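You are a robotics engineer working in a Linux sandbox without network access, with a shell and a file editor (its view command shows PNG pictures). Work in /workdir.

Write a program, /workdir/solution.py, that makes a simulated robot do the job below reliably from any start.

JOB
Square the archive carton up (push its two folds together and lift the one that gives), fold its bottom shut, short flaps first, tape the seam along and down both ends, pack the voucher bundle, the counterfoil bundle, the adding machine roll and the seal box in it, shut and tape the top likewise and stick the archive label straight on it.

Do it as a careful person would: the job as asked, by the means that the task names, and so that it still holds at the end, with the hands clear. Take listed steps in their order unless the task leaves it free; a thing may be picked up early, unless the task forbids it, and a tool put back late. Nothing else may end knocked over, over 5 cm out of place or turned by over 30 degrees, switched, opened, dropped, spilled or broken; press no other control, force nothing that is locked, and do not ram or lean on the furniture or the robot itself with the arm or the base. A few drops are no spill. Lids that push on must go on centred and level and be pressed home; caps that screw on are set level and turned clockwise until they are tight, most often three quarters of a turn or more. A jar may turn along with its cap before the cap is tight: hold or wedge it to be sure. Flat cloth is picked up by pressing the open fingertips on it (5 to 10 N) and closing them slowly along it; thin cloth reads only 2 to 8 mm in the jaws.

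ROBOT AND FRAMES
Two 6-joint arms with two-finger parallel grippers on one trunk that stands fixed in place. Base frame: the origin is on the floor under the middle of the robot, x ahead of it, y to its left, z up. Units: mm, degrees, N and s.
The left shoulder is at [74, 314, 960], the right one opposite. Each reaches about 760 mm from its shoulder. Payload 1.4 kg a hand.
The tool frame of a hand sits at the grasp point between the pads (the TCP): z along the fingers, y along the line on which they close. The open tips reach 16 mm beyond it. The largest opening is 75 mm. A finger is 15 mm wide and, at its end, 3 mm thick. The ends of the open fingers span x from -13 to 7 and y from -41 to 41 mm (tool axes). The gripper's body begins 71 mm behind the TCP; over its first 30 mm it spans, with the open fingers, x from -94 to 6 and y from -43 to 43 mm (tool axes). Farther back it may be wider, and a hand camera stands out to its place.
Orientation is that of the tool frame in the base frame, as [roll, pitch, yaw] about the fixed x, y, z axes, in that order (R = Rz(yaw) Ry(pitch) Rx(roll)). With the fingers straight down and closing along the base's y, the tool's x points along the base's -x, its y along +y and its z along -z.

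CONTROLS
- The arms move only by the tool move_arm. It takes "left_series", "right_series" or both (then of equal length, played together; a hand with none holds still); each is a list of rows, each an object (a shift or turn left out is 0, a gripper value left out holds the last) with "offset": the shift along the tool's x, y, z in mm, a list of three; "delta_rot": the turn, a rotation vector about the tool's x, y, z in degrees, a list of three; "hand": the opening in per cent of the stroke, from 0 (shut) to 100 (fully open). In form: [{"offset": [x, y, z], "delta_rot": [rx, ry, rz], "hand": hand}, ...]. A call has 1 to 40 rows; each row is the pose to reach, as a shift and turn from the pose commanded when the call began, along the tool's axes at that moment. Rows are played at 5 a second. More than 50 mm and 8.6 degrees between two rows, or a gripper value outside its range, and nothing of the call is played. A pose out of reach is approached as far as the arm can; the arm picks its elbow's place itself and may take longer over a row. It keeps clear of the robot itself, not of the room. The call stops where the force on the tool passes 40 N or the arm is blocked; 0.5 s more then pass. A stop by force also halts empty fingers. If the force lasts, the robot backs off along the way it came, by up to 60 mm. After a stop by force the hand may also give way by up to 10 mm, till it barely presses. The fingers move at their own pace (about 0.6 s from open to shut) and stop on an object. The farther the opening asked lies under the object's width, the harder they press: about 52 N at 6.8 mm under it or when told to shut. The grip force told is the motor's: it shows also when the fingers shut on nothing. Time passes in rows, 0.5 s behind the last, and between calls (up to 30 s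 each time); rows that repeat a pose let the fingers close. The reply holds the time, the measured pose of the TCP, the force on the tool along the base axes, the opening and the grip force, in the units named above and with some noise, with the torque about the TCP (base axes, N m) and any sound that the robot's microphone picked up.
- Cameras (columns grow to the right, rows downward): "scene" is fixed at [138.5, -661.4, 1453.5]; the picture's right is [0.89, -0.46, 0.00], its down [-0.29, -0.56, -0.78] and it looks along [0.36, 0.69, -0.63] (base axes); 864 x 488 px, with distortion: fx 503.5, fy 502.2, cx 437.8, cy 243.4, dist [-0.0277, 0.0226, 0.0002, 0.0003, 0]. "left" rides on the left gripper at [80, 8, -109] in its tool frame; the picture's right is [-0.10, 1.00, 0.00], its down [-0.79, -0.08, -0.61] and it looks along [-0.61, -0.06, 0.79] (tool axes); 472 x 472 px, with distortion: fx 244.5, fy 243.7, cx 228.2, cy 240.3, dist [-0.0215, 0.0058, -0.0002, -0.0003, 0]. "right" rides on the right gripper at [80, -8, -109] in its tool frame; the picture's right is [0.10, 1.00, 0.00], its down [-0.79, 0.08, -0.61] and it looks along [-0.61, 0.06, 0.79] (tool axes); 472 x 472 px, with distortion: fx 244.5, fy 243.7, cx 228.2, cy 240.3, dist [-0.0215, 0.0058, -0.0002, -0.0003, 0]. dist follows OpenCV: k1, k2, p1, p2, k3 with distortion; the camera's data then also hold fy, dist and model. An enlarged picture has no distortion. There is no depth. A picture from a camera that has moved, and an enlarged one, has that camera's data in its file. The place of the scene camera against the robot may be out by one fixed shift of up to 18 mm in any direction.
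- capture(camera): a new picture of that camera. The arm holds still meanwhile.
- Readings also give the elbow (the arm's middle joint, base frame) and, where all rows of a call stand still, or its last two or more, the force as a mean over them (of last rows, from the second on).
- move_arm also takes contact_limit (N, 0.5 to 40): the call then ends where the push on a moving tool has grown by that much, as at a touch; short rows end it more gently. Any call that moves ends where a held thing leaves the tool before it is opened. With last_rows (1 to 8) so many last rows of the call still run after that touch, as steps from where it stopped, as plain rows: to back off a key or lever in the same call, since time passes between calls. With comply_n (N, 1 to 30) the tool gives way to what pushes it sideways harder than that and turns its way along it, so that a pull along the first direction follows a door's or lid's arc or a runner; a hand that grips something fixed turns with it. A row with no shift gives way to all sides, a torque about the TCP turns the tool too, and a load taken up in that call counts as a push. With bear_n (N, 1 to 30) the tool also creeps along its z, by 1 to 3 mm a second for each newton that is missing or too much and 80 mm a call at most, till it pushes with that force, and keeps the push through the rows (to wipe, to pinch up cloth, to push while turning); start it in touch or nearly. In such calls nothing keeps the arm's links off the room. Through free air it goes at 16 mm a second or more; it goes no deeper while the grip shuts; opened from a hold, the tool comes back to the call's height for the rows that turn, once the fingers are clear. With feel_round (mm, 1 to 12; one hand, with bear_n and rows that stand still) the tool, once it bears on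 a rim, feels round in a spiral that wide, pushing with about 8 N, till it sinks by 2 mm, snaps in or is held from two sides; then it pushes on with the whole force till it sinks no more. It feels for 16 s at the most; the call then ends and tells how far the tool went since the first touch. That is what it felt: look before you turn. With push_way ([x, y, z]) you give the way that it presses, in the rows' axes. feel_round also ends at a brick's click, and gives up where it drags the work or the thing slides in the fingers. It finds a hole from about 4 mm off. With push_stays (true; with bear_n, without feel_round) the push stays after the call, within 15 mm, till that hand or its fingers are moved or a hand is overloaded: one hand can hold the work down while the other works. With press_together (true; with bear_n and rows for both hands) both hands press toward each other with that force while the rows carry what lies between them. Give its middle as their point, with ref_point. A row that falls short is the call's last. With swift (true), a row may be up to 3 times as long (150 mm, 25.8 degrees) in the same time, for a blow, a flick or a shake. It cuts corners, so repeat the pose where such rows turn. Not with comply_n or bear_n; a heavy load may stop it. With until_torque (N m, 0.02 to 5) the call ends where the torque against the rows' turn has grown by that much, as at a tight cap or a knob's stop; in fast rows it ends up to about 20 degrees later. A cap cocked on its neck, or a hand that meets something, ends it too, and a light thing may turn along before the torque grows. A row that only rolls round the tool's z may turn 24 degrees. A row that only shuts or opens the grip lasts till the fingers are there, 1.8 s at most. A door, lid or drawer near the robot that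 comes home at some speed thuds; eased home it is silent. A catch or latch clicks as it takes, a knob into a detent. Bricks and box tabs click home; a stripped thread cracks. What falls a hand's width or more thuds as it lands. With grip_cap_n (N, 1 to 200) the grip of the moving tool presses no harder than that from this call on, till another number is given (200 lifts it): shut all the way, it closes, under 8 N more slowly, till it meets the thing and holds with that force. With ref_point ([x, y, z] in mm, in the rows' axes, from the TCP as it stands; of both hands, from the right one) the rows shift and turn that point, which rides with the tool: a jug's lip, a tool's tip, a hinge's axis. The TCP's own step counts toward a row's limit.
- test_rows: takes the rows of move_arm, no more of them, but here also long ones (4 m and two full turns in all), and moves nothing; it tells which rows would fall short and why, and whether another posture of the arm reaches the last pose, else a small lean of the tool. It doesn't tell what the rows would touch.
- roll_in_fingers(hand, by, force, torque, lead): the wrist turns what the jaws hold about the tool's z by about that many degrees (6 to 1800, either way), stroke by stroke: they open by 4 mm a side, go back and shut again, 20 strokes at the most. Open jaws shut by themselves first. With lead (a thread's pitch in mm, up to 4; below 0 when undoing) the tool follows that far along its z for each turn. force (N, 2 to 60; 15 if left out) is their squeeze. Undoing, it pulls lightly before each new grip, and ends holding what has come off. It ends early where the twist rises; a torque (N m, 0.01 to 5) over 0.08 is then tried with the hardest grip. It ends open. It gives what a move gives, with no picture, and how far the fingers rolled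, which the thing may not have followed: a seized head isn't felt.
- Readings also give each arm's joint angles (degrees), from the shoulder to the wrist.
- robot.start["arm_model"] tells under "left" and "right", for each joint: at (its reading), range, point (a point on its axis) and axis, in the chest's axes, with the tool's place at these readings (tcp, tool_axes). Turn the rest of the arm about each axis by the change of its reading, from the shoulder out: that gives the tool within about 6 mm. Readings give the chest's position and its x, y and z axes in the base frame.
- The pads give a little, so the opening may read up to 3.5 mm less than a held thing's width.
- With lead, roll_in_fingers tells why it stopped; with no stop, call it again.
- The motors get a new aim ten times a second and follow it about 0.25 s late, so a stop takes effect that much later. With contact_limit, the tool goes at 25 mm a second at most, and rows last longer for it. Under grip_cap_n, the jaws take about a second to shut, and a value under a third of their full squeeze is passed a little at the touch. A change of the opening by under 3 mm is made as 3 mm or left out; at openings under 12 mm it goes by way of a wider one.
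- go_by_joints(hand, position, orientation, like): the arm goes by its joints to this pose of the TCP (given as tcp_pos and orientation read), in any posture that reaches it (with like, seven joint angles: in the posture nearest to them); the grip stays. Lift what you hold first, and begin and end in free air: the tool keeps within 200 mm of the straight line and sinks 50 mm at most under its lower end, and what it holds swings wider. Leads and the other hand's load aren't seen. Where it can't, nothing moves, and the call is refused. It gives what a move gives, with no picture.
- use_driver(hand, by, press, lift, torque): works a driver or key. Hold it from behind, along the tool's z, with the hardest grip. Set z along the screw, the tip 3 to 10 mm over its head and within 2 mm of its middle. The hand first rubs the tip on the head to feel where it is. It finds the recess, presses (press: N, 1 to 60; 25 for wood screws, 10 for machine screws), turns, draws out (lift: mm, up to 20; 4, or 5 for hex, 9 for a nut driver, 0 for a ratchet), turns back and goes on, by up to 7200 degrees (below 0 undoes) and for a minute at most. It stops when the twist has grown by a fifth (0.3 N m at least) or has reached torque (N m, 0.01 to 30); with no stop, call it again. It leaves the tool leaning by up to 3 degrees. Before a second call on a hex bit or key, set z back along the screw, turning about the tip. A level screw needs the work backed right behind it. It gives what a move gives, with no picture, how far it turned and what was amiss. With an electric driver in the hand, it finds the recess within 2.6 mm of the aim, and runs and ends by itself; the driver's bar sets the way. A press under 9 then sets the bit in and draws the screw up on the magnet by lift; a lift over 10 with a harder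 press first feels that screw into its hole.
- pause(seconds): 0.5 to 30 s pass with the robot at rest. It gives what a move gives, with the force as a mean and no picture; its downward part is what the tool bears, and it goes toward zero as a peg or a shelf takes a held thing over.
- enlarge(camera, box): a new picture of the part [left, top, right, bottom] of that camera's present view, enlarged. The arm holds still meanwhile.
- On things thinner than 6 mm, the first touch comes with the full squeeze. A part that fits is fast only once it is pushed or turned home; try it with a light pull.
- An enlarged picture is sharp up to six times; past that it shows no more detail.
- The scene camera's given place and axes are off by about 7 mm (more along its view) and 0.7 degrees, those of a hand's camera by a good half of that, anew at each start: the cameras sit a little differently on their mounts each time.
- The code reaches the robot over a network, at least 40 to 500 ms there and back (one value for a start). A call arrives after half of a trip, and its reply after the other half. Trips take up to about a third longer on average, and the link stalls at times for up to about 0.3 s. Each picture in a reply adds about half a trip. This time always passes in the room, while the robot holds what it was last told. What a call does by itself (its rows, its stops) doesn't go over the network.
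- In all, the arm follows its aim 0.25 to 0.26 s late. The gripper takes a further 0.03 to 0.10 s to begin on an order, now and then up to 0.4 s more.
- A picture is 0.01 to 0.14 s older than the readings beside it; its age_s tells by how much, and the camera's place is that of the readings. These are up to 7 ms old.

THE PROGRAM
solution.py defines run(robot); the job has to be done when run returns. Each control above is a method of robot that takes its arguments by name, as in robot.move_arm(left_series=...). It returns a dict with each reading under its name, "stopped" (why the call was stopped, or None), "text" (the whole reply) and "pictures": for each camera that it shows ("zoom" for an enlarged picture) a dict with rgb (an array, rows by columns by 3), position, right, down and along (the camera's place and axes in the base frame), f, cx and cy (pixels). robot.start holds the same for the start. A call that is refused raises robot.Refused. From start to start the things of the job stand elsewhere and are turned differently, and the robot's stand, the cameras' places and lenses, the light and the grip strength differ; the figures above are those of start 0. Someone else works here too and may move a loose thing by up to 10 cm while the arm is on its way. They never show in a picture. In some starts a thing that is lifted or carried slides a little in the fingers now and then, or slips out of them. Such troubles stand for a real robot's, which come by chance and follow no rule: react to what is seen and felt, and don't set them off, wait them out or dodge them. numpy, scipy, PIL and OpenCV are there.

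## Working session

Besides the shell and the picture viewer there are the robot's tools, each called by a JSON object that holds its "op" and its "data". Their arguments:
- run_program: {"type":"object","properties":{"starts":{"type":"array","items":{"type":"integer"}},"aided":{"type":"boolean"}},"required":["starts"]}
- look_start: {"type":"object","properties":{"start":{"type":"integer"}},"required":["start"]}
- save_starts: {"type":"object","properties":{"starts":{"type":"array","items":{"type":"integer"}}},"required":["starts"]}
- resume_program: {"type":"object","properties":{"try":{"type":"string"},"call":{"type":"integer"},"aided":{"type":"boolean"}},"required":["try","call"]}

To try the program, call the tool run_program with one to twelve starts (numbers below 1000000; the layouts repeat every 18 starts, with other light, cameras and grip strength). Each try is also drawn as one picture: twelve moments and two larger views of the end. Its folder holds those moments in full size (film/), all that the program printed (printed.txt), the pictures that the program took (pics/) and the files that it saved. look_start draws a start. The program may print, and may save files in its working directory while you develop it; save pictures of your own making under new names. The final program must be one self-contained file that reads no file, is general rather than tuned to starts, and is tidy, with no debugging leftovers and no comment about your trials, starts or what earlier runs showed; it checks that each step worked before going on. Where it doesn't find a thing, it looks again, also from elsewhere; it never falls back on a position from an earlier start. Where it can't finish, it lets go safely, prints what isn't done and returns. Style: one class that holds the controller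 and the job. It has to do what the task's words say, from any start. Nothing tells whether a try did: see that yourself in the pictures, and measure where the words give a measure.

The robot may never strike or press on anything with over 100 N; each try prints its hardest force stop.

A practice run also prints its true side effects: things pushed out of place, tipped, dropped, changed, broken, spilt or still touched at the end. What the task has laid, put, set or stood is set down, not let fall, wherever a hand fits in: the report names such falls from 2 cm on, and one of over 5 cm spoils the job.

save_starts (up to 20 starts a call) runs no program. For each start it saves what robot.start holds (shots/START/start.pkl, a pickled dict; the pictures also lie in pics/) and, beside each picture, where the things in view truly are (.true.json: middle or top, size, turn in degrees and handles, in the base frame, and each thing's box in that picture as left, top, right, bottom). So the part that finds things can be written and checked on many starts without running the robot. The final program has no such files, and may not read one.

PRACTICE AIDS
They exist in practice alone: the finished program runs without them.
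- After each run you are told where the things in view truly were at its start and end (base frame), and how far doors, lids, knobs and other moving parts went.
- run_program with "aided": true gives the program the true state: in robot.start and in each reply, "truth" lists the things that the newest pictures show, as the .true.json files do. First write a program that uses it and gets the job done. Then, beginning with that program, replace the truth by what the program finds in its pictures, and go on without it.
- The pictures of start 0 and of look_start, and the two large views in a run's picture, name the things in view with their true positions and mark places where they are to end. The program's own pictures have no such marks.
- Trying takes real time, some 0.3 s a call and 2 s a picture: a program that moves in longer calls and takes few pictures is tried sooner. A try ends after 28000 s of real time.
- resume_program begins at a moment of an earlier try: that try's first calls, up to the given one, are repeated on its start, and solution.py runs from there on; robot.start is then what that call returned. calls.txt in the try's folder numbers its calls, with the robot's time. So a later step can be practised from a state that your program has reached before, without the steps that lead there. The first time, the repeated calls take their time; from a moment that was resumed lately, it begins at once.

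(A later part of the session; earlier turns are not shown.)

View /workdir/sheet.png

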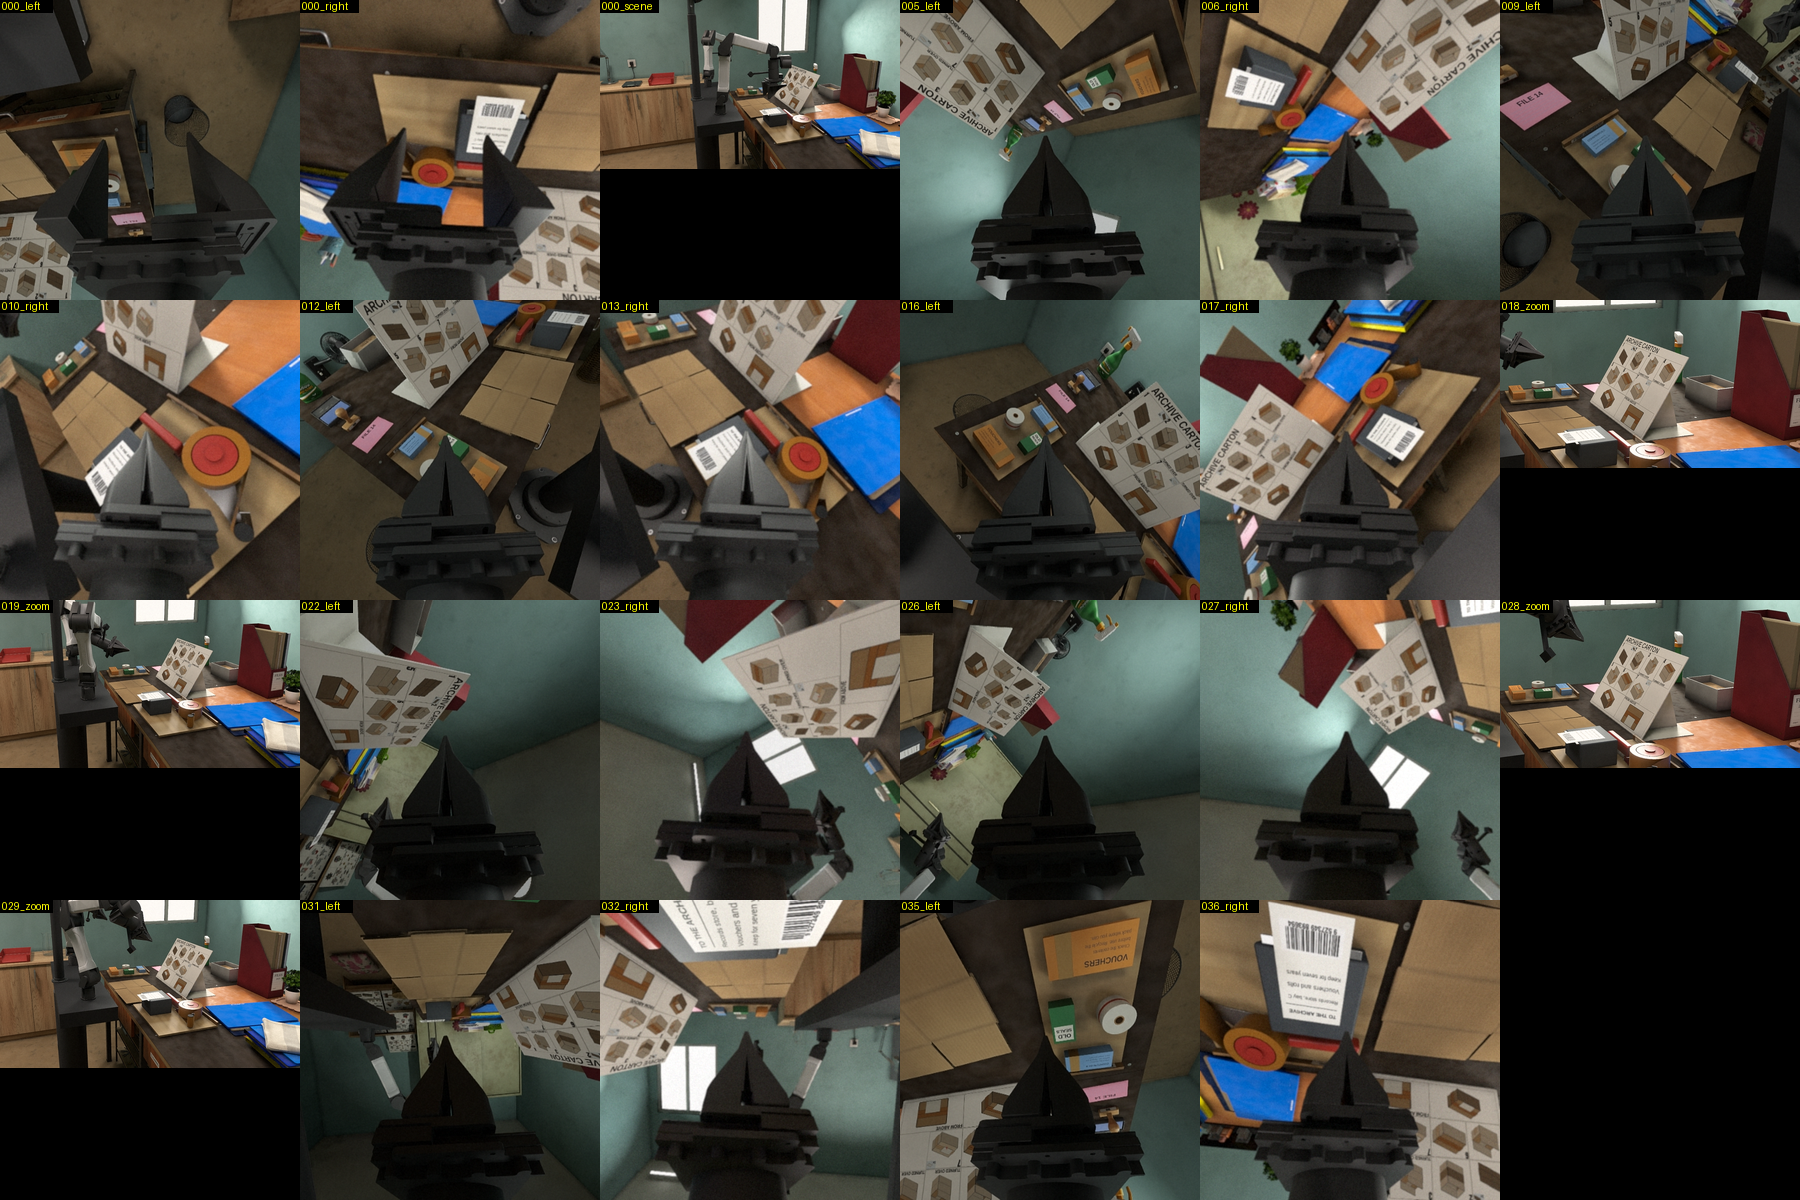

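{"op": "run_program", "data": {"starts": [0,1,4,5,7,8,9,13,14,15], "aided": true}}

```text
start 0: the program ran to its end; ended at 49 s after 30 calls; force stops 0; side effects: none; picture: runs/074_start0/film.png
truly, at the start (base frame, mm): archive carton middle [497.0, 48.0, 752.0], turned -114.0 degrees; voucher bundle middle [446.0, 282.0, 776.0], turned -93.0 degrees; archive carton inside top [461.0, 65.0, 828.0], turned -114.0 degrees; counterfoil bundle middle [643.0, 273.0, 774.0], turned -93.0 degrees; adding machine roll middle [546.0, 322.0, 781.0], turned -93.0 degrees; seal box middle [542.0, 234.0, 777.0], turned -93.0 degrees; archive label middle [403.0, -369.0, 837.0], turned -90.0 degrees; archive carton back bottom flap middle [359.0, -53.0, 761.0], turned to 0.0 degrees (shut 90.0, open 0.0); archive carton right bottom flap middle [348.0, -87.0, 754.0], turned to -0.0 degrees (shut 90.0, open 0.0); archive carton back wall middle [435.0, -88.0, 761.0], turned to 178.0 degrees (shut 90.0, open 0.0); archive carton right wall middle [421.0, -120.0, 754.0], turned to 2.0 degrees (shut 90.0, open 0.0); archive carton front bottom flap middle [421.0, 83.0, 752.0], turned to 0.0 degrees (shut 90.0, open 0.0); archive carton left bottom flap middle [439.0, 113.0, 758.0], turned to 0.0 degrees (shut 90.0, open 0.0); archive carton right top flap middle [493.0, -153.0, 754.0], turned to -0.0 degrees (shut 90.0, open 0.0); archive carton back top flap middle [512.0, -123.0, 761.0], turned to 0.0 degrees (shut 90.0, open 0.0); archive carton left wall middle [512.0, 80.0, 758.0], turned to 2.0 degrees (shut 90.0, open 0.0)
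truly, at the end (base frame, mm): archive carton middle [497.0, 48.0, 752.0], turned -114.0 degrees; voucher bundle middle [446.0, 282.0, 776.0], turned -93.0 degrees; archive carton inside top [461.0, 65.0, 828.0], turned -114.0 degrees; counterfoil bundle middle [643.0, 273.0, 774.0], turned -93.0 degrees; adding machine roll middle [546.0, 322.0, 781.0], turned -93.0 degrees; seal box middle [542.0, 234.0, 777.0], turned -93.0 degrees; archive label middle [403.0, -369.0, 837.0], turned -90.0 degrees; label feeder middle [429.0, -369.0, 799.0], turned -90.0 degrees; archive carton right wall middle [421.0, -120.0, 754.0], turned to 2.0 degrees (shut 90.0, open 0.0); archive carton right top flap middle [493.0, -153.0, 754.0], turned to -0.0 degrees (shut 90.0, open 0.0); archive carton left bottom flap middle [439.0, 113.0, 758.0], turned to 0.0 degrees (shut 90.0, open 0.0); goods board middle [547.0, 278.0, 764.0], turned -93.0 degrees; archive carton back wall middle [435.0, -88.0, 761.0], turned to 178.0 degrees (shut 90.0, open 0.0); archive carton right bottom flap middle [348.0, -87.0, 754.0], turned to -0.0 degrees (shut 90.0, open 0.0); archive carton back top flap middle [512.0, -123.0, 761.0], turned to 0.0 degrees (shut 90.0, open 0.0); archive carton front bottom flap middle [421.0, 83.0, 752.0], turned to 0.0 degrees (shut 90.0, open 0.0)
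truly, parts that move: archive carton back bottom flap turns from 90 (shut) to 0 (open) degrees: 0 at the start, 0 to 0 on the way, 0 at the end; archive carton right bottom flap turns from 90 (shut) to 0 (open) degrees: -0 at the start, -0 to -0 on the way, -0 at the end; archive carton back wall turns from 90 (shut) to 0 (open) degrees: 178 at the start, 178 to 178 on the way, 178 at the end; archive carton right wall turns from 90 (shut) to 0 (open) degrees: 2 at the start, 2 to 2 on the way, 2 at the end; archive carton front bottom flap turns from 90 (shut) to 0 (open) degrees: 0 at the start, 0 to 0 on the way, 0 at the end; archive carton left bottom flap turns from 90 (shut) to 0 (open) degrees: 0 at the start, 0 to 0 on the way, 0 at the end; archive carton right top flap turns from 90 (shut) to 0 (open) degrees: -0 at the start, -0 to -0 on the way, -0 at the end; archive carton back top flap turns from 90 (shut) to 0 (open) degrees: 0 at the start, 0 to 0 on the way, 0 at the end

start 1: the program ran to its end; ended at 41 s after 30 calls; force stops 0; side effects: none; picture: runs/074_start1/film.png
truly, at the start (base frame, mm): archive carton middle [472.0, -55.0, 752.0], turned -85.0 degrees; voucher bundle middle [394.0, 182.0, 776.0], turned -87.0 degrees; archive carton inside top [432.0, -59.0, 828.0], turned -85.0 degrees; counterfoil bundle middle [592.0, 191.0, 774.0], turned -87.0 degrees; adding machine roll middle [491.0, 230.0, 781.0], turned -87.0 degrees; seal box middle [495.0, 143.0, 777.0], turned -87.0 degrees; archive label middle [397.0, -451.0, 837.0], turned -86.0 degrees; archive carton back bottom flap middle [400.0, -212.0, 761.0], turned to 0.0 degrees (shut 90.0, open 0.0); archive carton front bottom flap middle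 [388.0, -62.0, 752.0], turned to 0.0 degrees (shut 90.0, open 0.0); archive carton left bottom flap middle [389.0, -27.0, 758.0], turned to 0.0 degrees (shut 90.0, open 0.0); archive carton right bottom flap middle [407.0, -246.0, 754.0], turned to -0.0 degrees (shut 90.0, open 0.0); archive carton back wall middle [484.0, -205.0, 761.0], turned to 178.0 degrees (shut 90.0, open 0.0); archive carton left wall middle [469.0, -20.0, 758.0], turned to 2.0 degrees (shut 90.0, open 0.0); archive carton right wall middle [486.0, -240.0, 754.0], turned to 2.0 degrees (shut 90.0, open 0.0); archive carton back top flap middle [567.0, -198.0, 761.0], turned to 0.0 degrees (shut 90.0, open 0.0); archive carton front top flap middle [555.0, -49.0, 752.0], turned to 0.0 degrees (shut 90.0, open 0.0)
truly, at the end (base frame, mm): archive carton middle [472.0, -55.0, 752.0], turned -85.0 degrees; voucher bundle middle [394.0, 182.0, 776.0], turned -87.0 degrees; archive carton inside top [432.0, -59.0, 828.0], turned -85.0 degrees; counterfoil bundle middle [592.0, 191.0, 774.0], turned -87.0 degrees; adding machine roll middle [491.0, 230.0, 781.0], turned -87.0 degrees; seal box middle [495.0, 143.0, 777.0], turned -87.0 degrees; archive label middle [397.0, -451.0, 837.0], turned -86.0 degrees; archive carton right bottom flap middle [407.0, -246.0, 754.0], turned to -0.0 degrees (shut 90.0, open 0.0); archive carton back bottom flap middle [400.0, -212.0, 761.0], turned to 0.0 degrees (shut 90.0, open 0.0); archive carton right wall middle [486.0, -240.0, 754.0], turned to 2.0 degrees (shut 90.0, open 0.0); archive carton back wall middle [484.0, -205.0, 761.0], turned to 178.0 degrees (shut 90.0, open 0.0); label feeder middle [423.0, -450.0, 799.0], turned -86.0 degrees;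 goods board middle [496.0, 187.0, 764.0], turned -87.0 degrees; archive carton right top flap middle [566.0, -233.0, 754.0], turned to -0.0 degrees (shut 90.0, open 0.0); archive carton back top flap middle [567.0, -198.0, 761.0], turned to 0.0 degrees (shut 90.0, open 0.0); archive carton front bottom flap middle [388.0, -62.0, 752.0], turned to 0.0 degrees (shut 90.0, open 0.0)
truly, parts that move: archive carton back bottom flap turns from 90 (shut) to 0 (open) degrees: 0 at the start, 0 to 0 on the way, 0 at the end; archive carton front bottom flap turns from 90 (shut) to 0 (open) degrees: 0 at the start, 0 to 0 on the way, 0 at the end; archive carton left bottom flap turns from 90 (shut) to 0 (open) degrees: 0 at the start, 0 to 0 on the way, 0 at the end; archive carton right bottom flap turns from 90 (shut) to 0 (open) degrees: -0 at the start, -0 to -0 on the way, -0 at the end; archive carton back wall turns from 90 (shut) to 0 (open) degrees: 178 at the start, 178 to 178 on the way, 178 at the end; archive carton left wall turns from 90 (shut) to 0 (open) degrees: 2 at the start, 2 to 2 on the way, 2 at the end; archive carton right wall turns from 90 (shut) to 0 (open) degrees: 2 at the start, 2 to 2 on the way, 2 at the end; archive carton back top flap turns from 90 (shut) to 0 (open) degrees: 0 at the start, 0 to 0 on the way, 0 at the end

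start 4: the program ran to its end; ended at 42 s after 30 calls; force stops 0; side effects: none; picture: runs/074_start4/film.png
truly, at the start (base frame, mm): voucher bundle middle [443.0, 370.0, 776.0], turned -90.0 degrees; archive carton inside top [490.0, 140.0, 828.0], turned -90.0 degrees; counterfoil bundle middle [641.0, 370.0, 774.0], turned -90.0 degrees; adding machine roll middle [542.0, 414.0, 781.0], turned -90.0 degrees; seal box middle [542.0, 326.0, 777.0], turned -90.0 degrees; archive label middle [463.0, -250.0, 837.0], turned -90.0 degrees; archive carton back bottom flap middle [446.0, -10.0, 761.0], turned to 0.0 degrees (shut 90.0, open 0.0); archive carton right bottom flap middle [450.0, -45.0, 754.0], turned to -0.0 degrees (shut 90.0, open 0.0); archive carton front bottom flap middle [446.0, 140.0, 752.0], turned to 0.0 degrees (shut 90.0, open 0.0); archive carton left bottom flap middle [450.0, 175.0, 758.0], turned to 0.0 degrees (shut 90.0, open 0.0); archive carton back wall middle [530.0, -10.0, 761.0], turned to 178.0 degrees (shut 90.0, open 0.0); archive carton right wall middle [530.0, -45.0, 754.0], turned to 2.0 degrees (shut 90.0, open 0.0); archive carton left wall middle [530.0, 175.0, 758.0], turned to 2.0 degrees (shut 90.0, open 0.0); label feeder middle [489.0, -250.0, 799.0], turned -90.0 degrees; archive carton back top flap middle [614.0, -10.0, 761.0], turned to 0.0 degrees (shut 90.0, open 0.0); archive carton right top flap middle [610.0, -45.0, 754.0], turned to -0.0 degrees (shut 90.0, open 0.0)
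truly, at the end (base frame, mm): archive carton middle [530.0, 140.0, 752.0], turned -90.0 degrees; voucher bundle middle [443.0, 370.0, 776.0], turned -90.0 degrees; archive carton inside top [490.0, 140.0, 828.0], turned -90.0 degrees; counterfoil bundle middle [641.0, 370.0, 774.0], turned -90.0 degrees; adding machine roll middle [542.0, 414.0, 781.0], turned -90.0 degrees; seal box middle [542.0, 326.0, 777.0], turned -90.0 degrees; archive label middle [463.0, -250.0, 837.0], turned -90.0 degrees; label feeder middle [489.0, -250.0, 799.0], turned -90.0 degrees; archive carton left bottom flap middle [450.0, 175.0, 758.0], turned to 0.0 degrees (shut 90.0, open 0.0); archive carton front bottom flap middle [446.0, 140.0, 752.0], turned to 0.0 degrees (shut 90.0, open 0.0); tape board middle [545.0, -320.0, 764.0], turned -90.0 degrees; archive carton left wall middle [530.0, 175.0, 758.0], turned to 2.0 degrees (shut 90.0, open 0.0); goods board middle [545.0, 370.0, 764.0], turned -90.0 degrees; red tape gun middle [609.0, -322.0, 791.0], turned -90.0 degrees; archive carton right bottom flap middle [450.0, -45.0, 754.0], turned to -0.0 degrees (shut 90.0, open 0.0); archive carton left top flap middle [610.0, 175.0, 758.0], turned to 0.0 degrees (shut 90.0, open 0.0)
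truly, parts that move: archive carton back bottom flap turns from 90 (shut) to 0 (open) degrees: 0 at the start, 0 to 0 on the way, 0 at the end; archive carton right bottom flap turns from 90 (shut) to 0 (open) degrees: -0 at the start, -0 to -0 on the way, -0 at the end; archive carton front bottom flap turns from 90 (shut) to 0 (open) degrees: 0 at the start, 0 to 0 on the way, 0 at the end; archive carton left bottom flap turns from 90 (shut) to 0 (open) degrees: 0 at the start, 0 to 0 on the way, 0 at the end; archive carton back wall turns from 90 (shut) to 0 (open) degrees: 178 at the start, 178 to 178 on the way, 178 at the end; archive carton right wall turns from 90 (shut) to 0 (open) degrees: 2 at the start, 2 to 2 on the way, 2 at the end; archive carton left wall turns from 90 (shut) to 0 (open) degrees: 2 at the start, 2 to 2 on the way, 2 at the end; archive carton back top flap turns from 90 (shut) to 0 (open) degrees: 0 at the start, 0 to 0 on the way, 0 at the end

start 5: the program ran to its end; ended at 49 s after 30 calls; force stops 0; side effects: none; picture: runs/074_start5/film.png
truly, at the start (base frame, mm): archive carton middle [445.0, -49.0, 752.0], turned -86.0 degrees; voucher bundle middle [656.0, 263.0, 776.0], turned 100.0 degrees; archive carton inside top [405.0, -51.0, 828.0], turned -86.0 degrees; counterfoil bundle middle [460.0, 230.0, 774.0], turned 100.0 degrees; adding machine roll middle [565.0, 203.0, 781.0], turned 100.0 degrees; seal box middle [551.0, 290.0, 777.0], turned 100.0 degrees; archive label middle [402.0, -422.0, 837.0], turned -88.0 degrees; archive carton front bottom flap middle [361.0, -55.0, 752.0], turned to 0.0 degrees (shut 90.0, open 0.0); archive carton back bottom flap middle [372.0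, -204.0, 761.0], turned to 0.0 degrees (shut 90.0, open 0.0); archive carton left bottom flap middle [362.0, -19.0, 758.0], turned to 0.0 degrees (shut 90.0, open 0.0); archive carton right bottom flap middle [378.0, -239.0, 754.0], turned to -0.0 degrees (shut 90.0, open 0.0); archive carton back wall middle [455.0, -198.0, 761.0], turned to 178.0 degrees (shut 90.0, open 0.0); archive carton left wall middle [442.0, -14.0, 758.0], turned to 2.0 degrees (shut 90.0, open 0.0); archive carton right wall middle [458.0, -233.0, 754.0], turned to 2.0 degrees (shut 90.0, open 0.0); archive carton front top flap middle [528.0, -43.0, 752.0], turned to 0.0 degrees (shut 90.0, open 0.0); archive carton back top flap middle [539.0, -192.0, 761.0], turned to 0.0 degrees (shut 90.0, open 0.0)
truly, at the end (base frame, mm): archive carton middle [445.0, -49.0, 752.0], turned -86.0 degrees; voucher bundle middle [656.0, 263.0, 776.0], turned 100.0 degrees; archive carton inside top [405.0, -51.0, 828.0], turned -86.0 degrees; counterfoil bundle middle [460.0, 230.0, 774.0], turned 100.0 degrees; adding machine roll middle [565.0, 203.0, 781.0], turned 100.0 degrees; seal box middle [551.0, 290.0, 777.0], turned 100.0 degrees; archive label middle [402.0, -422.0, 837.0], turned -88.0 degrees; archive carton right bottom flap middle [378.0, -239.0, 754.0], turned to -0.0 degrees (shut 90.0, open 0.0); archive carton back bottom flap middle [372.0, -204.0, 761.0], turned to 0.0 degrees (shut 90.0, open 0.0); archive carton right wall middle [458.0, -233.0, 754.0], turned to 2.0 degrees (shut 90.0, open 0.0); archive carton back wall middle [455.0, -198.0, 761.0], turned to 178.0 degrees (shut 90.0, open 0.0); label feeder middle [428.0, -421.0, 799.0], turned -88.0 degrees; archive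 carton right top flap middle [537.0, -227.0, 754.0], turned to -0.0 degrees (shut 90.0, open 0.0); goods board middle [555.0, 246.0, 764.0], turned 100.0 degrees; archive carton back top flap middle [539.0, -192.0, 761.0], turned to 0.0 degrees (shut 90.0, open 0.0); archive carton front bottom flap middle [361.0, -55.0, 752.0], turned to 0.0 degrees (shut 90.0, open 0.0)
truly, parts that move: archive carton front bottom flap turns from 90 (shut) to 0 (open) degrees: 0 at the start, 0 to 0 on the way, 0 at the end; archive carton back bottom flap turns from 90 (shut) to 0 (open) degrees: 0 at the start, 0 to 0 on the way, 0 at the end; archive carton left bottom flap turns from 90 (shut) to 0 (open) degrees: 0 at the start, 0 to 0 on the way, 0 at the end; archive carton right bottom flap turns from 90 (shut) to 0 (open) degrees: -0 at the start, -0 to -0 on the way, -0 at the end; archive carton back wall turns from 90 (shut) to 0 (open) degrees: 178 at the start, 178 to 178 on the way, 178 at the end; archive carton left wall turns from 90 (shut) to 0 (open) degrees: 2 at the start, 2 to 2 on the way, 2 at the end; archive carton right wall turns from 90 (shut) to 0 (open) degrees: 2 at the start, 2 to 2 on the way, 2 at the end; archive carton front top flap turns from 90 (shut) to 0 (open) degrees: 0 at the start, 0 to 0 on the way, 0 at the end

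start 7: the program ran to its end; ended at 45 s after 30 calls; force stops 0; side effects: none; picture: runs/074_start7/film.png
truly, at the start (base frame, mm): archive carton middle [431.0, 0.0, 752.0], turned -85.0 degrees; voucher bundle middle [439.0, 308.0, 776.0], turned -100.0 degrees; archive carton inside top [392.0, -4.0, 828.0], turned -85.0 degrees; counterfoil bundle middle [634.0, 274.0, 774.0], turned -100.0 degrees; adding machine roll middle [544.0, 334.0, 781.0], turned -100.0 degrees; seal box middle [528.0, 248.0, 777.0], turned -100.0 degrees; archive label middle [405.0, -364.0, 837.0], turned -88.0 degrees; archive carton back bottom flap middle [362.0, -157.0, 761.0], turned to 0.0 degrees (shut 90.0, open 0.0); archive carton front bottom flap middle [348.0, -8.0, 752.0], turned to 0.0 degrees (shut 90.0, open 0.0); archive carton back wall middle [445.0, -150.0, 761.0], turned to 178.0 degrees (shut 90.0, open 0.0); archive carton left bottom flap middle [348.0, 27.0, 758.0], turned to 0.0 degrees (shut 90.0, open 0.0); archive carton left wall middle [428.0, 35.0, 758.0], turned to 2.0 degrees (shut 90.0, open 0.0); archive carton back top flap middle [528.0, -142.0, 761.0], turned to 0.0 degrees (shut 90.0, open 0.0); archive carton front top flap middle [515.0, 7.0, 752.0], turned to 0.0 degrees (shut 90.0, open 0.0); archive carton left top flap middle [507.0, 42.0, 758.0], turned to 0.0 degrees (shut 90.0, open 0.0); label feeder middle [431.0, -363.0, 799.0], turned -88.0 degrees
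truly, at the end (base frame, mm): archive carton middle [431.0, 0.0, 752.0], turned -85.0 degrees; voucher bundle middle [439.0, 308.0, 776.0], turned -100.0 degrees; archive carton inside top [392.0, -4.0, 828.0], turned -85.0 degrees; counterfoil bundle middle [634.0, 274.0, 774.0], turned -100.0 degrees; adding machine roll middle [544.0, 334.0, 781.0], turned -100.0 degrees; seal box middle [528.0, 248.0, 777.0], turned -100.0 degrees; archive label middle [405.0, -364.0, 837.0], turned -88.0 degrees; label feeder middle [431.0, -363.0, 799.0], turned -88.0 degrees; archive carton right bottom flap middle [369.0, -192.0, 754.0], turned to -0.0 degrees (shut 90.0, open 0.0); archive carton back bottom flap middle [362.0, -157.0, 761.0], turned to 0.0 degrees (shut 90.0, open 0.0); archive carton back wall middle [445.0, -150.0, 761.0], turned to 178.0 degrees (shut 90.0, open 0.0); goods board middle [539.0, 291.0, 764.0], turned -100.0 degrees; archive carton back top flap middle [528.0, -142.0, 761.0], turned to 0.0 degrees (shut 90.0, open 0.0); tape board middle [489.0, -432.0, 764.0], turned -88.0 degrees; red tape gun middle [553.0, -431.0, 791.0], turned -88.0 degrees; archive carton left wall middle [428.0, 35.0, 758.0], turned to 2.0 degrees (shut 90.0, open 0.0)
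truly, parts that move: archive carton back bottom flap turns from 90 (shut) to 0 (open) degrees: 0 at the start, 0 to 0 on the way, 0 at the end; archive carton front bottom flap turns from 90 (shut) to 0 (open) degrees: 0 at the start, 0 to 0 on the way, 0 at the end; archive carton back wall turns from 90 (shut) to 0 (open) degrees: 178 at the start, 178 to 178 on the way, 178 at the end; archive carton left bottom flap turns from 90 (shut) to 0 (open) degrees: 0 at the start, 0 to 0 on the way, 0 at the end; archive carton left wall turns from 90 (shut) to 0 (open) degrees: 2 at the start, 2 to 2 on the way, 2 at the end; archive carton back top flap turns from 90 (shut) to 0 (open) degrees: 0 at the start, 0 to 0 on the way, 0 at the end; archive carton front top flap turns from 90 (shut) to 0 (open) degrees: 0 at the start, 0 to 0 on the way, 0 at the end; archive carton left top flap turns from 90 (shut) to 0 (open) degrees: 0 at the start, 0 to 0 on the way, 0 at the end

start 8: the program ran to its end; ended at 41 s after 30 calls; force stops 0; side effects: none; picture: runs/074_start8/film.png
truly, at the start (base frame, mm): archive carton middle [485.0, -51.0, 752.0], turned -92.0 degrees; voucher bundle middle [398.0, 175.0, 776.0], turned -91.0 degrees; archive carton inside top [445.0, -50.0, 828.0], turned -92.0 degrees; counterfoil bundle middle [596.0, 170.0, 774.0], turned -91.0 degrees; adding machine roll middle [498.0, 216.0, 781.0], turned -91.0 degrees; seal box middle [496.0, 128.0, 777.0], turned -91.0 degrees; archive label middle [398.0, -497.0, 837.0], turned -87.0 degrees; archive carton back bottom flap middle [396.0, -199.0, 761.0], turned to 0.0 degrees (shut 90.0, open 0.0); archive carton front bottom flap middle [401.0,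 -49.0, 752.0], turned to 0.0 degrees (shut 90.0, open 0.0); archive carton left bottom flap middle [406.0, -14.0, 758.0], turned to 0.0 degrees (shut 90.0, open 0.0); archive carton back wall middle [480.0, -201.0, 761.0], turned to 178.0 degrees (shut 90.0, open 0.0); archive carton left wall middle [486.0, -16.0, 758.0], turned to 2.0 degrees (shut 90.0, open 0.0); archive carton back top flap middle [564.0, -204.0, 761.0], turned to 0.0 degrees (shut 90.0, open 0.0); archive carton front top flap middle [568.0, -54.0, 752.0], turned to 0.0 degrees (shut 90.0, open 0.0); archive carton left top flap middle [566.0, -19.0, 758.0], turned to 0.0 degrees (shut 90.0, open 0.0); stationery drawer middle [464.0, -100.0, 637.0], slid to 0.0 (shut 0.0, open 270.0)
truly, at the end (base frame, mm): archive carton middle [485.0, -51.0, 752.0], turned -92.0 degrees; voucher bundle middle [398.0, 175.0, 776.0], turned -91.0 degrees; archive carton inside top [445.0, -50.0, 828.0], turned -92.0 degrees; counterfoil bundle middle [596.0, 170.0, 774.0], turned -91.0 degrees; adding machine roll middle [498.0, 216.0, 781.0], turned -91.0 degrees; seal box middle [496.0, 128.0, 777.0], turned -91.0 degrees; archive label middle [398.0, -497.0, 837.0], turned -87.0 degrees; archive carton back bottom flap middle [396.0, -199.0, 761.0], turned to 0.0 degrees (shut 90.0, open 0.0); archive carton back wall middle [480.0, -201.0, 761.0], turned to 178.0 degrees (shut 90.0, open 0.0); goods board middle [500.0, 172.0, 764.0], turned -91.0 degrees; archive carton back top flap middle [564.0, -204.0, 761.0], turned to 0.0 degrees (shut 90.0, open 0.0); label feeder middle [424.0, -495.0, 799.0], turned -87.0 degrees; archive carton front bottom flap middle [401.0, -49.0, 752.0], turned to 0.0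 degrees (shut 90.0, open 0.0); archive carton left bottom flap middle [406.0, -14.0, 758.0], turned to 0.0 degrees (shut 90.0, open 0.0); archive carton left wall middle [486.0, -16.0, 758.0], turned to 2.0 degrees (shut 90.0, open 0.0); archive carton front top flap middle [568.0, -54.0, 752.0], turned to 0.0 degrees (shut 90.0, open 0.0)
truly, parts that move: archive carton back bottom flap turns from 90 (shut) to 0 (open) degrees: 0 at the start, 0 to 0 on the way, 0 at the end; archive carton front bottom flap turns from 90 (shut) to 0 (open) degrees: 0 at the start, 0 to 0 on the way, 0 at the end; archive carton left bottom flap turns from 90 (shut) to 0 (open) degrees: 0 at the start, 0 to 0 on the way, 0 at the end; archive carton back wall turns from 90 (shut) to 0 (open) degrees: 178 at the start, 178 to 178 on the way, 178 at the end; archive carton left wall turns from 90 (shut) to 0 (open) degrees: 2 at the start, 2 to 2 on the way, 2 at the end; archive carton back top flap turns from 90 (shut) to 0 (open) degrees: 0 at the start, 0 to 0 on the way, 0 at the end; archive carton front top flap turns from 90 (shut) to 0 (open) degrees: 0 at the start, 0 to 0 on the way, 0 at the end; archive carton left top flap turns from 90 (shut) to 0 (open) degrees: 0 at the start, 0 to 0 on the way, 0 at the end

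start 9: the program ran to its end; ended at 55 s after 30 calls; force stops 0; side effects: none; picture: runs/074_start9/film.png
truly, at the start (base frame, mm): archive carton middle [482.0, 27.0, 752.0], turned -82.0 degrees; voucher bundle middle [595.0, 279.0, 776.0], turned 76.0 degrees; archive carton inside top [443.0, 21.0, 828.0], turned -82.0 degrees; counterfoil bundle middle [404.0, 328.0, 774.0], turned 76.0 degrees; adding machine roll middle [489.0, 261.0, 781.0], turned 76.0 degrees; seal box middle [510.0, 346.0, 777.0], turned 76.0 degrees; archive label middle [413.0, -350.0, 837.0], turned -90.0 degrees; archive carton front bottom flap middle [399.0, 14.0, 752.0], turned to 0.0 degrees (shut 90.0, open 0.0); archive carton left bottom flap middle [398.0, 50.0, 758.0], turned to 0.0 degrees (shut 90.0, open 0.0); archive carton back bottom flap middle [421.0, -134.0, 761.0], turned to 0.0 degrees (shut 90.0, open 0.0); archive carton right bottom flap middle [430.0, -168.0, 754.0], turned to -0.0 degrees (shut 90.0, open 0.0); archive carton left wall middle [477.0, 61.0, 758.0], turned to 2.0 degrees (shut 90.0, open 0.0); archive carton back wall middle [504.0, -122.0, 761.0], turned to 178.0 degrees (shut 90.0, open 0.0); archive carton right wall middle [509.0, -157.0, 754.0], turned to 2.0 degrees (shut 90.0, open 0.0); archive carton left top flap middle [556.0, 73.0, 758.0], turned to 0.0 degrees (shut 90.0, open 0.0); archive carton front top flap middle [565.0, 39.0, 752.0], turned to 0.0 degrees (shut 90.0, open 0.0)
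truly, at the end (base frame, mm): archive carton middle [482.0, 27.0, 752.0], turned -82.0 degrees; voucher bundle middle [595.0, 279.0, 776.0], turned 76.0 degrees; archive carton inside top [443.0, 21.0, 828.0], turned -82.0 degrees; counterfoil bundle middle [404.0, 328.0, 774.0], turned 76.0 degrees; adding machine roll middle [489.0, 261.0, 781.0], turned 76.0 degrees; seal box middle [510.0, 346.0, 777.0], turned 76.0 degrees; archive label middle [413.0, -350.0, 837.0], turned -90.0 degrees; label feeder middle [439.0, -350.0, 799.0], turned -90.0 degrees; goods board middle [497.0, 304.0, 764.0], turned 76.0 degrees; archive carton right bottom flap middle [430.0, -168.0, 754.0], turned to -0.0 degrees (shut 90.0, open 0.0); archive carton back bottom flap middle [421.0, -134.0, 761.0], turned to 0.0 degrees (shut 90.0, open 0.0); archive carton right wall middle [509.0, -157.0, 754.0], turned to 2.0 degrees (shut 90.0, open 0.0); tape board middle [495.0, -420.0, 764.0], turned -90.0 degrees; archive carton back wall middle [504.0, -122.0, 761.0], turned to 178.0 degrees (shut 90.0, open 0.0); archive carton left bottom flap middle [398.0, 50.0, 758.0], turned to 0.0 degrees (shut 90.0, open 0.0); red tape gun middle [559.0, -422.0, 791.0], turned -90.0 degrees
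truly, parts that move: archive carton front bottom flap turns from 90 (shut) to 0 (open) degrees: 0 at the start, 0 to 0 on the way, 0 at the end; archive carton left bottom flap turns from 90 (shut) to 0 (open) degrees: 0 at the start, 0 to 0 on the way, 0 at the end; archive carton back bottom flap turns from 90 (shut) to 0 (open) degrees: 0 at the start, 0 to 0 on the way, 0 at the end; archive carton right bottom flap turns from 90 (shut) to 0 (open) degrees: -0 at the start, -0 to -0 on the way, -0 at the end; archive carton left wall turns from 90 (shut) to 0 (open) degrees: 2 at the start, 2 to 2 on the way, 2 at the end; archive carton back wall turns from 90 (shut) to 0 (open) degrees: 178 at the start, 178 to 178 on the way, 178 at the end; archive carton right wall turns from 90 (shut) to 0 (open) degrees: 2 at the start, 2 to 2 on the way, 2 at the end; archive carton left top flap turns from 90 (shut) to 0 (open) degrees: 0 at the start, 0 to 0 on the way, 0 at the end

start 13: the program ran to its end; ended at 50 s after 30 calls; force stops 0; side effects: none; picture: runs/074_start13/film.png
truly, at the start (base frame, mm): archive carton middle [393.0, -46.0, 752.0], turned -77.0 degrees; voucher bundle middle [373.0, 224.0, 776.0], turned -99.0 degrees; archive carton inside top [354.0, -55.0, 828.0], turned -77.0 degrees; counterfoil bundle middle [568.0, 192.0, 774.0], turned -99.0 degrees; adding machine roll middle [477.0, 251.0, 781.0], turned -99.0 degrees; seal box middle [463.0, 165.0, 777.0], turned -99.0 degrees; archive label middle [359.0, -476.0, 837.0], turned -92.0 degrees; archive carton back bottom flap middle [343.0, -211.0, 761.0], turned to 0.0 degrees (shut 90.0, open 0.0); archive carton front bottom flap middle [311.0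, -65.0, 752.0], turned to 0.0 degrees (shut 90.0, open 0.0); archive carton left bottom flap middle [307.0, -30.0, 758.0], turned to 0.0 degrees (shut 90.0, open 0.0); archive carton back wall middle [425.0, -193.0, 761.0], turned to 178.0 degrees (shut 90.0, open 0.0); archive carton left wall middle [385.0, -12.0, 758.0], turned to 2.0 degrees (shut 90.0, open 0.0); archive carton back top flap middle [507.0, -175.0, 761.0], turned to 0.0 degrees (shut 90.0, open 0.0); archive carton front top flap middle [475.0, -28.0, 752.0], turned to 0.0 degrees (shut 90.0, open 0.0); archive carton left top flap middle [463.0, 5.0, 758.0], turned to 0.0 degrees (shut 90.0, open 0.0); stationery drawer middle [414.0, -100.0, 637.0], slid to 0.0 (shut 0.0, open 270.0)
truly, at the end (base frame, mm): archive carton middle [393.0, -46.0, 752.0], turned -77.0 degrees; voucher bundle middle [373.0, 224.0, 776.0], turned -99.0 degrees; archive carton inside top [354.0, -55.0, 828.0], turned -77.0 degrees; counterfoil bundle middle [568.0, 192.0, 774.0], turned -99.0 degrees; adding machine roll middle [477.0, 251.0, 781.0], turned -99.0 degrees; seal box middle [463.0, 165.0, 777.0], turned -99.0 degrees; archive label middle [359.0, -476.0, 837.0], turned -92.0 degrees; archive carton back bottom flap middle [343.0, -211.0, 761.0], turned to 0.0 degrees (shut 90.0, open 0.0); archive carton back wall middle [425.0, -193.0, 761.0], turned to 178.0 degrees (shut 90.0, open 0.0); goods board middle [473.0, 207.0, 764.0], turned -99.0 degrees; archive carton back top flap middle [507.0, -175.0, 761.0], turned to 0.0 degrees (shut 90.0, open 0.0); label feeder middle [385.0, -476.0, 799.0], turned -92.0 degrees; archive carton front bottom flap middle [311.0, -65.0, 752.0], turned to 0.0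 degrees (shut 90.0, open 0.0); archive carton left bottom flap middle [307.0, -30.0, 758.0], turned to 0.0 degrees (shut 90.0, open 0.0); archive carton left wall middle [385.0, -12.0, 758.0], turned to 2.0 degrees (shut 90.0, open 0.0); archive carton front top flap middle [475.0, -28.0, 752.0], turned to 0.0 degrees (shut 90.0, open 0.0)
truly, parts that move: archive carton back bottom flap turns from 90 (shut) to 0 (open) degrees: 0 at the start, 0 to 0 on the way, 0 at the end; archive carton front bottom flap turns from 90 (shut) to 0 (open) degrees: 0 at the start, 0 to 0 on the way, 0 at the end; archive carton left bottom flap turns from 90 (shut) to 0 (open) degrees: 0 at the start, 0 to 0 on the way, 0 at the end; archive carton back wall turns from 90 (shut) to 0 (open) degrees: 178 at the start, 178 to 178 on the way, 178 at the end; archive carton left wall turns from 90 (shut) to 0 (open) degrees: 2 at the start, 2 to 2 on the way, 2 at the end; archive carton back top flap turns from 90 (shut) to 0 (open) degrees: 0 at the start, 0 to 0 on the way, 0 at the end; archive carton front top flap turns from 90 (shut) to 0 (open) degrees: 0 at the start, 0 to 0 on the way, 0 at the end; archive carton left top flap turns from 90 (shut) to 0 (open) degrees: 0 at the start, 0 to 0 on the way, 0 at the end

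start 14: the program ran to its end; ended at 40 s after 30 calls; force stops 0; side effects: none; picture: runs/074_start14/film.png
truly, at the start (base frame, mm): archive carton middle [392.0, -55.0, 752.0], turned -88.0 degrees; voucher bundle middle [399.0, 183.0, 776.0], turned -90.0 degrees; archive carton inside top [352.0, -56.0, 828.0], turned -88.0 degrees; counterfoil bundle middle [597.0, 183.0, 774.0], turned -90.0 degrees; adding machine roll middle [497.0, 227.0, 781.0], turned -90.0 degrees; seal box middle [498.0, 139.0, 777.0], turned -90.0 degrees; archive label middle [346.0, -442.0, 837.0], turned -90.0 degrees; archive carton front bottom flap middle [308.0, -58.0, 752.0], turned to 0.0 degrees (shut 90.0, open 0.0); archive carton back bottom flap middle [314.0, -208.0, 761.0], turned to 0.0 degrees (shut 90.0, open 0.0); archive carton left bottom flap middle [310.0, -23.0, 758.0], turned to 0.0 degrees (shut 90.0, open 0.0); archive carton back wall middle [398.0, -204.0, 761.0], turned to 178.0 degrees (shut 90.0, open 0.0); archive carton left wall middle [390.0, -20.0, 758.0], turned to 2.0 degrees (shut 90.0, open 0.0); archive carton right bottom flap middle [320.0, -243.0, 754.0], turned to -0.0 degrees (shut 90.0, open 0.0); archive carton right wall middle [400.0, -240.0, 754.0], turned to 2.0 degrees (shut 90.0, open 0.0); archive carton front top flap middle [475.0, -51.0, 752.0], turned to 0.0 degrees (shut 90.0, open 0.0); archive carton left top flap middle [470.0, -16.0, 758.0], turned to 0.0 degrees (shut 90.0, open 0.0)
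truly, at the end (base frame, mm): archive carton middle [392.0, -55.0, 752.0], turned -88.0 degrees; voucher bundle middle [399.0, 183.0, 776.0], turned -90.0 degrees; archive carton inside top [352.0, -56.0, 828.0], turned -88.0 degrees; counterfoil bundle middle [597.0, 183.0, 774.0], turned -90.0 degrees; adding machine roll middle [497.0, 227.0, 781.0], turned -90.0 degrees; seal box middle [498.0, 139.0, 777.0], turned -90.0 degrees; archive label middle [346.0, -442.0, 837.0], turned -90.0 degrees; archive carton right wall middle [400.0, -240.0, 754.0], turned to 2.0 degrees (shut 90.0, open 0.0); archive carton back wall middle [398.0, -204.0, 761.0], turned to 178.0 degrees (shut 90.0, open 0.0); archive carton right bottom flap middle [320.0, -243.0, 754.0], turned to -0.0 degrees (shut 90.0, open 0.0); archive carton back bottom flap middle [314.0, -208.0, 761.0], turned to 0.0 degrees (shut 90.0, open 0.0); archive carton right top flap middle [480.0, -236.0, 754.0], turned to -0.0 degrees (shut 90.0, open 0.0); archive carton back top flap middle [482.0, -201.0, 761.0], turned to 0.0 degrees (shut 90.0, open 0.0); label feeder middle [372.0, -442.0, 799.0], turned -90.0 degrees; goods board middle [501.0, 183.0, 764.0], turned -90.0 degrees; archive carton front bottom flap middle [308.0, -58.0, 752.0], turned to 0.0 degrees (shut 90.0, open 0.0)
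truly, parts that move: archive carton front bottom flap turns from 90 (shut) to 0 (open) degrees: 0 at the start, 0 to 0 on the way, 0 at the end; archive carton back bottom flap turns from 90 (shut) to 0 (open) degrees: 0 at the start, 0 to 0 on the way, 0 at the end; archive carton left bottom flap turns from 90 (shut) to 0 (open) degrees: 0 at the start, 0 to 0 on the way, 0 at the end; archive carton back wall turns from 90 (shut) to 0 (open) degrees: 178 at the start, 178 to 178 on the way, 178 at the end; archive carton left wall turns from 90 (shut) to 0 (open) degrees: 2 at the start, 2 to 2 on the way, 2 at the end; archive carton right bottom flap turns from 90 (shut) to 0 (open) degrees: -0 at the start, -0 to -0 on the way, -0 at the end; archive carton right wall turns from 90 (shut) to 0 (open) degrees: 2 at the start, 2 to 2 on the way, 2 at the end; archive carton front top flap turns from 90 (shut) to 0 (open) degrees: 0 at the start, 0 to 0 on the way, 0 at the end

start 15: the program ran to its end; ended at 41 s after 30 calls; force stops 0; side effects: none; picture: runs/074_start15/film.png
truly, at the start (base frame, mm): archive carton middle [500.0, 95.0, 752.0], turned -71.0 degrees; voucher bundle middle [469.0, 326.0, 776.0], turned -93.0 degrees; archive carton inside top [462.0, 82.0, 828.0], turned -71.0 degrees; counterfoil bundle middle [666.0, 316.0, 774.0], turned -93.0 degrees; adding machine roll middle [570.0, 365.0, 781.0], turned -93.0 degrees; seal box middle [565.0, 277.0, 777.0], turned -93.0 degrees; archive label middle [443.0, -292.0, 837.0], turned -91.0 degrees; archive carton front bottom flap middle [421.0, 67.0, 752.0], turned to 0.0 degrees (shut 90.0, open 0.0); archive carton back bottom flap middle [469.0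, -74.0, 761.0], turned to 0.0 degrees (shut 90.0, open 0.0); archive carton left bottom flap middle [413.0, 102.0, 758.0], turned to 0.0 degrees (shut 90.0, open 0.0); archive carton right bottom flap middle [484.0, -106.0, 754.0], turned to -0.0 degrees (shut 90.0, open 0.0); archive carton back wall middle [549.0, -47.0, 761.0], turned to 178.0 degrees (shut 90.0, open 0.0); archive carton left wall middle [488.0, 128.0, 758.0], turned to 2.0 degrees (shut 90.0, open 0.0); label feeder middle [469.0, -292.0, 799.0], turned -91.0 degrees; archive carton left top flap middle [564.0, 154.0, 758.0], turned to 0.0 degrees (shut 90.0, open 0.0); archive carton front top flap middle [579.0, 122.0, 752.0], turned to 0.0 degrees (shut 90.0, open 0.0)
truly, at the end (base frame, mm): archive carton middle [500.0, 95.0, 752.0], turned -71.0 degrees; voucher bundle middle [469.0, 326.0, 776.0], turned -93.0 degrees; archive carton inside top [462.0, 82.0, 828.0], turned -71.0 degrees; counterfoil bundle middle [666.0, 316.0, 774.0], turned -93.0 degrees; adding machine roll middle [570.0, 365.0, 781.0], turned -93.0 degrees; seal box middle [565.0, 277.0, 777.0], turned -93.0 degrees; archive label middle [443.0, -292.0, 837.0], turned -91.0 degrees; label feeder middle [469.0, -292.0, 799.0], turned -91.0 degrees; tape board middle [524.0, -363.0, 764.0], turned -91.0 degrees; archive carton left bottom flap middle [413.0, 102.0, 758.0], turned to 0.0 degrees (shut 90.0, open 0.0); archive carton left wall middle [488.0, 128.0, 758.0], turned to 2.0 degrees (shut 90.0, open 0.0); archive carton right bottom flap middle [484.0, -106.0, 754.0], turned to -0.0 degrees (shut 90.0, open 0.0); goods board middle [570.0, 321.0, 764.0], turned -93.0 degrees; archive carton back bottom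 flap middle [469.0, -74.0, 761.0], turned to 0.0 degrees (shut 90.0, open 0.0); archive carton front bottom flap middle [421.0, 67.0, 752.0], turned to 0.0 degrees (shut 90.0, open 0.0); archive carton left top flap middle [564.0, 154.0, 758.0], turned to 0.0 degrees (shut 90.0, open 0.0)
truly, parts that move: archive carton front bottom flap turns from 90 (shut) to 0 (open) degrees: 0 at the start, 0 to 0 on the way, 0 at the end; archive carton back bottom flap turns from 90 (shut) to 0 (open) degrees: 0 at the start, 0 to 0 on the way, 0 at the end; archive carton left bottom flap turns from 90 (shut) to 0 (open) degrees: 0 at the start, 0 to 0 on the way, 0 at the end; archive carton right bottom flap turns from 90 (shut) to 0 (open) degrees: -0 at the start, -0 to -0 on the way, -0 at the end; archive carton back wall turns from 90 (shut) to 0 (open) degrees: 178 at the start, 178 to 178 on the way, 178 at the end; archive carton left wall turns from 90 (shut) to 0 (open) degrees: 2 at the start, 2 to 2 on the way, 2 at the end; archive carton left top flap turns from 90 (shut) to 0 (open) degrees: 0 at the start, 0 to 0 on the way, 0 at the end; archive carton front top flap turns from 90 (shut) to 0 (open) degrees: 0 at the start, 0 to 0 on the way, 0 at the end
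```

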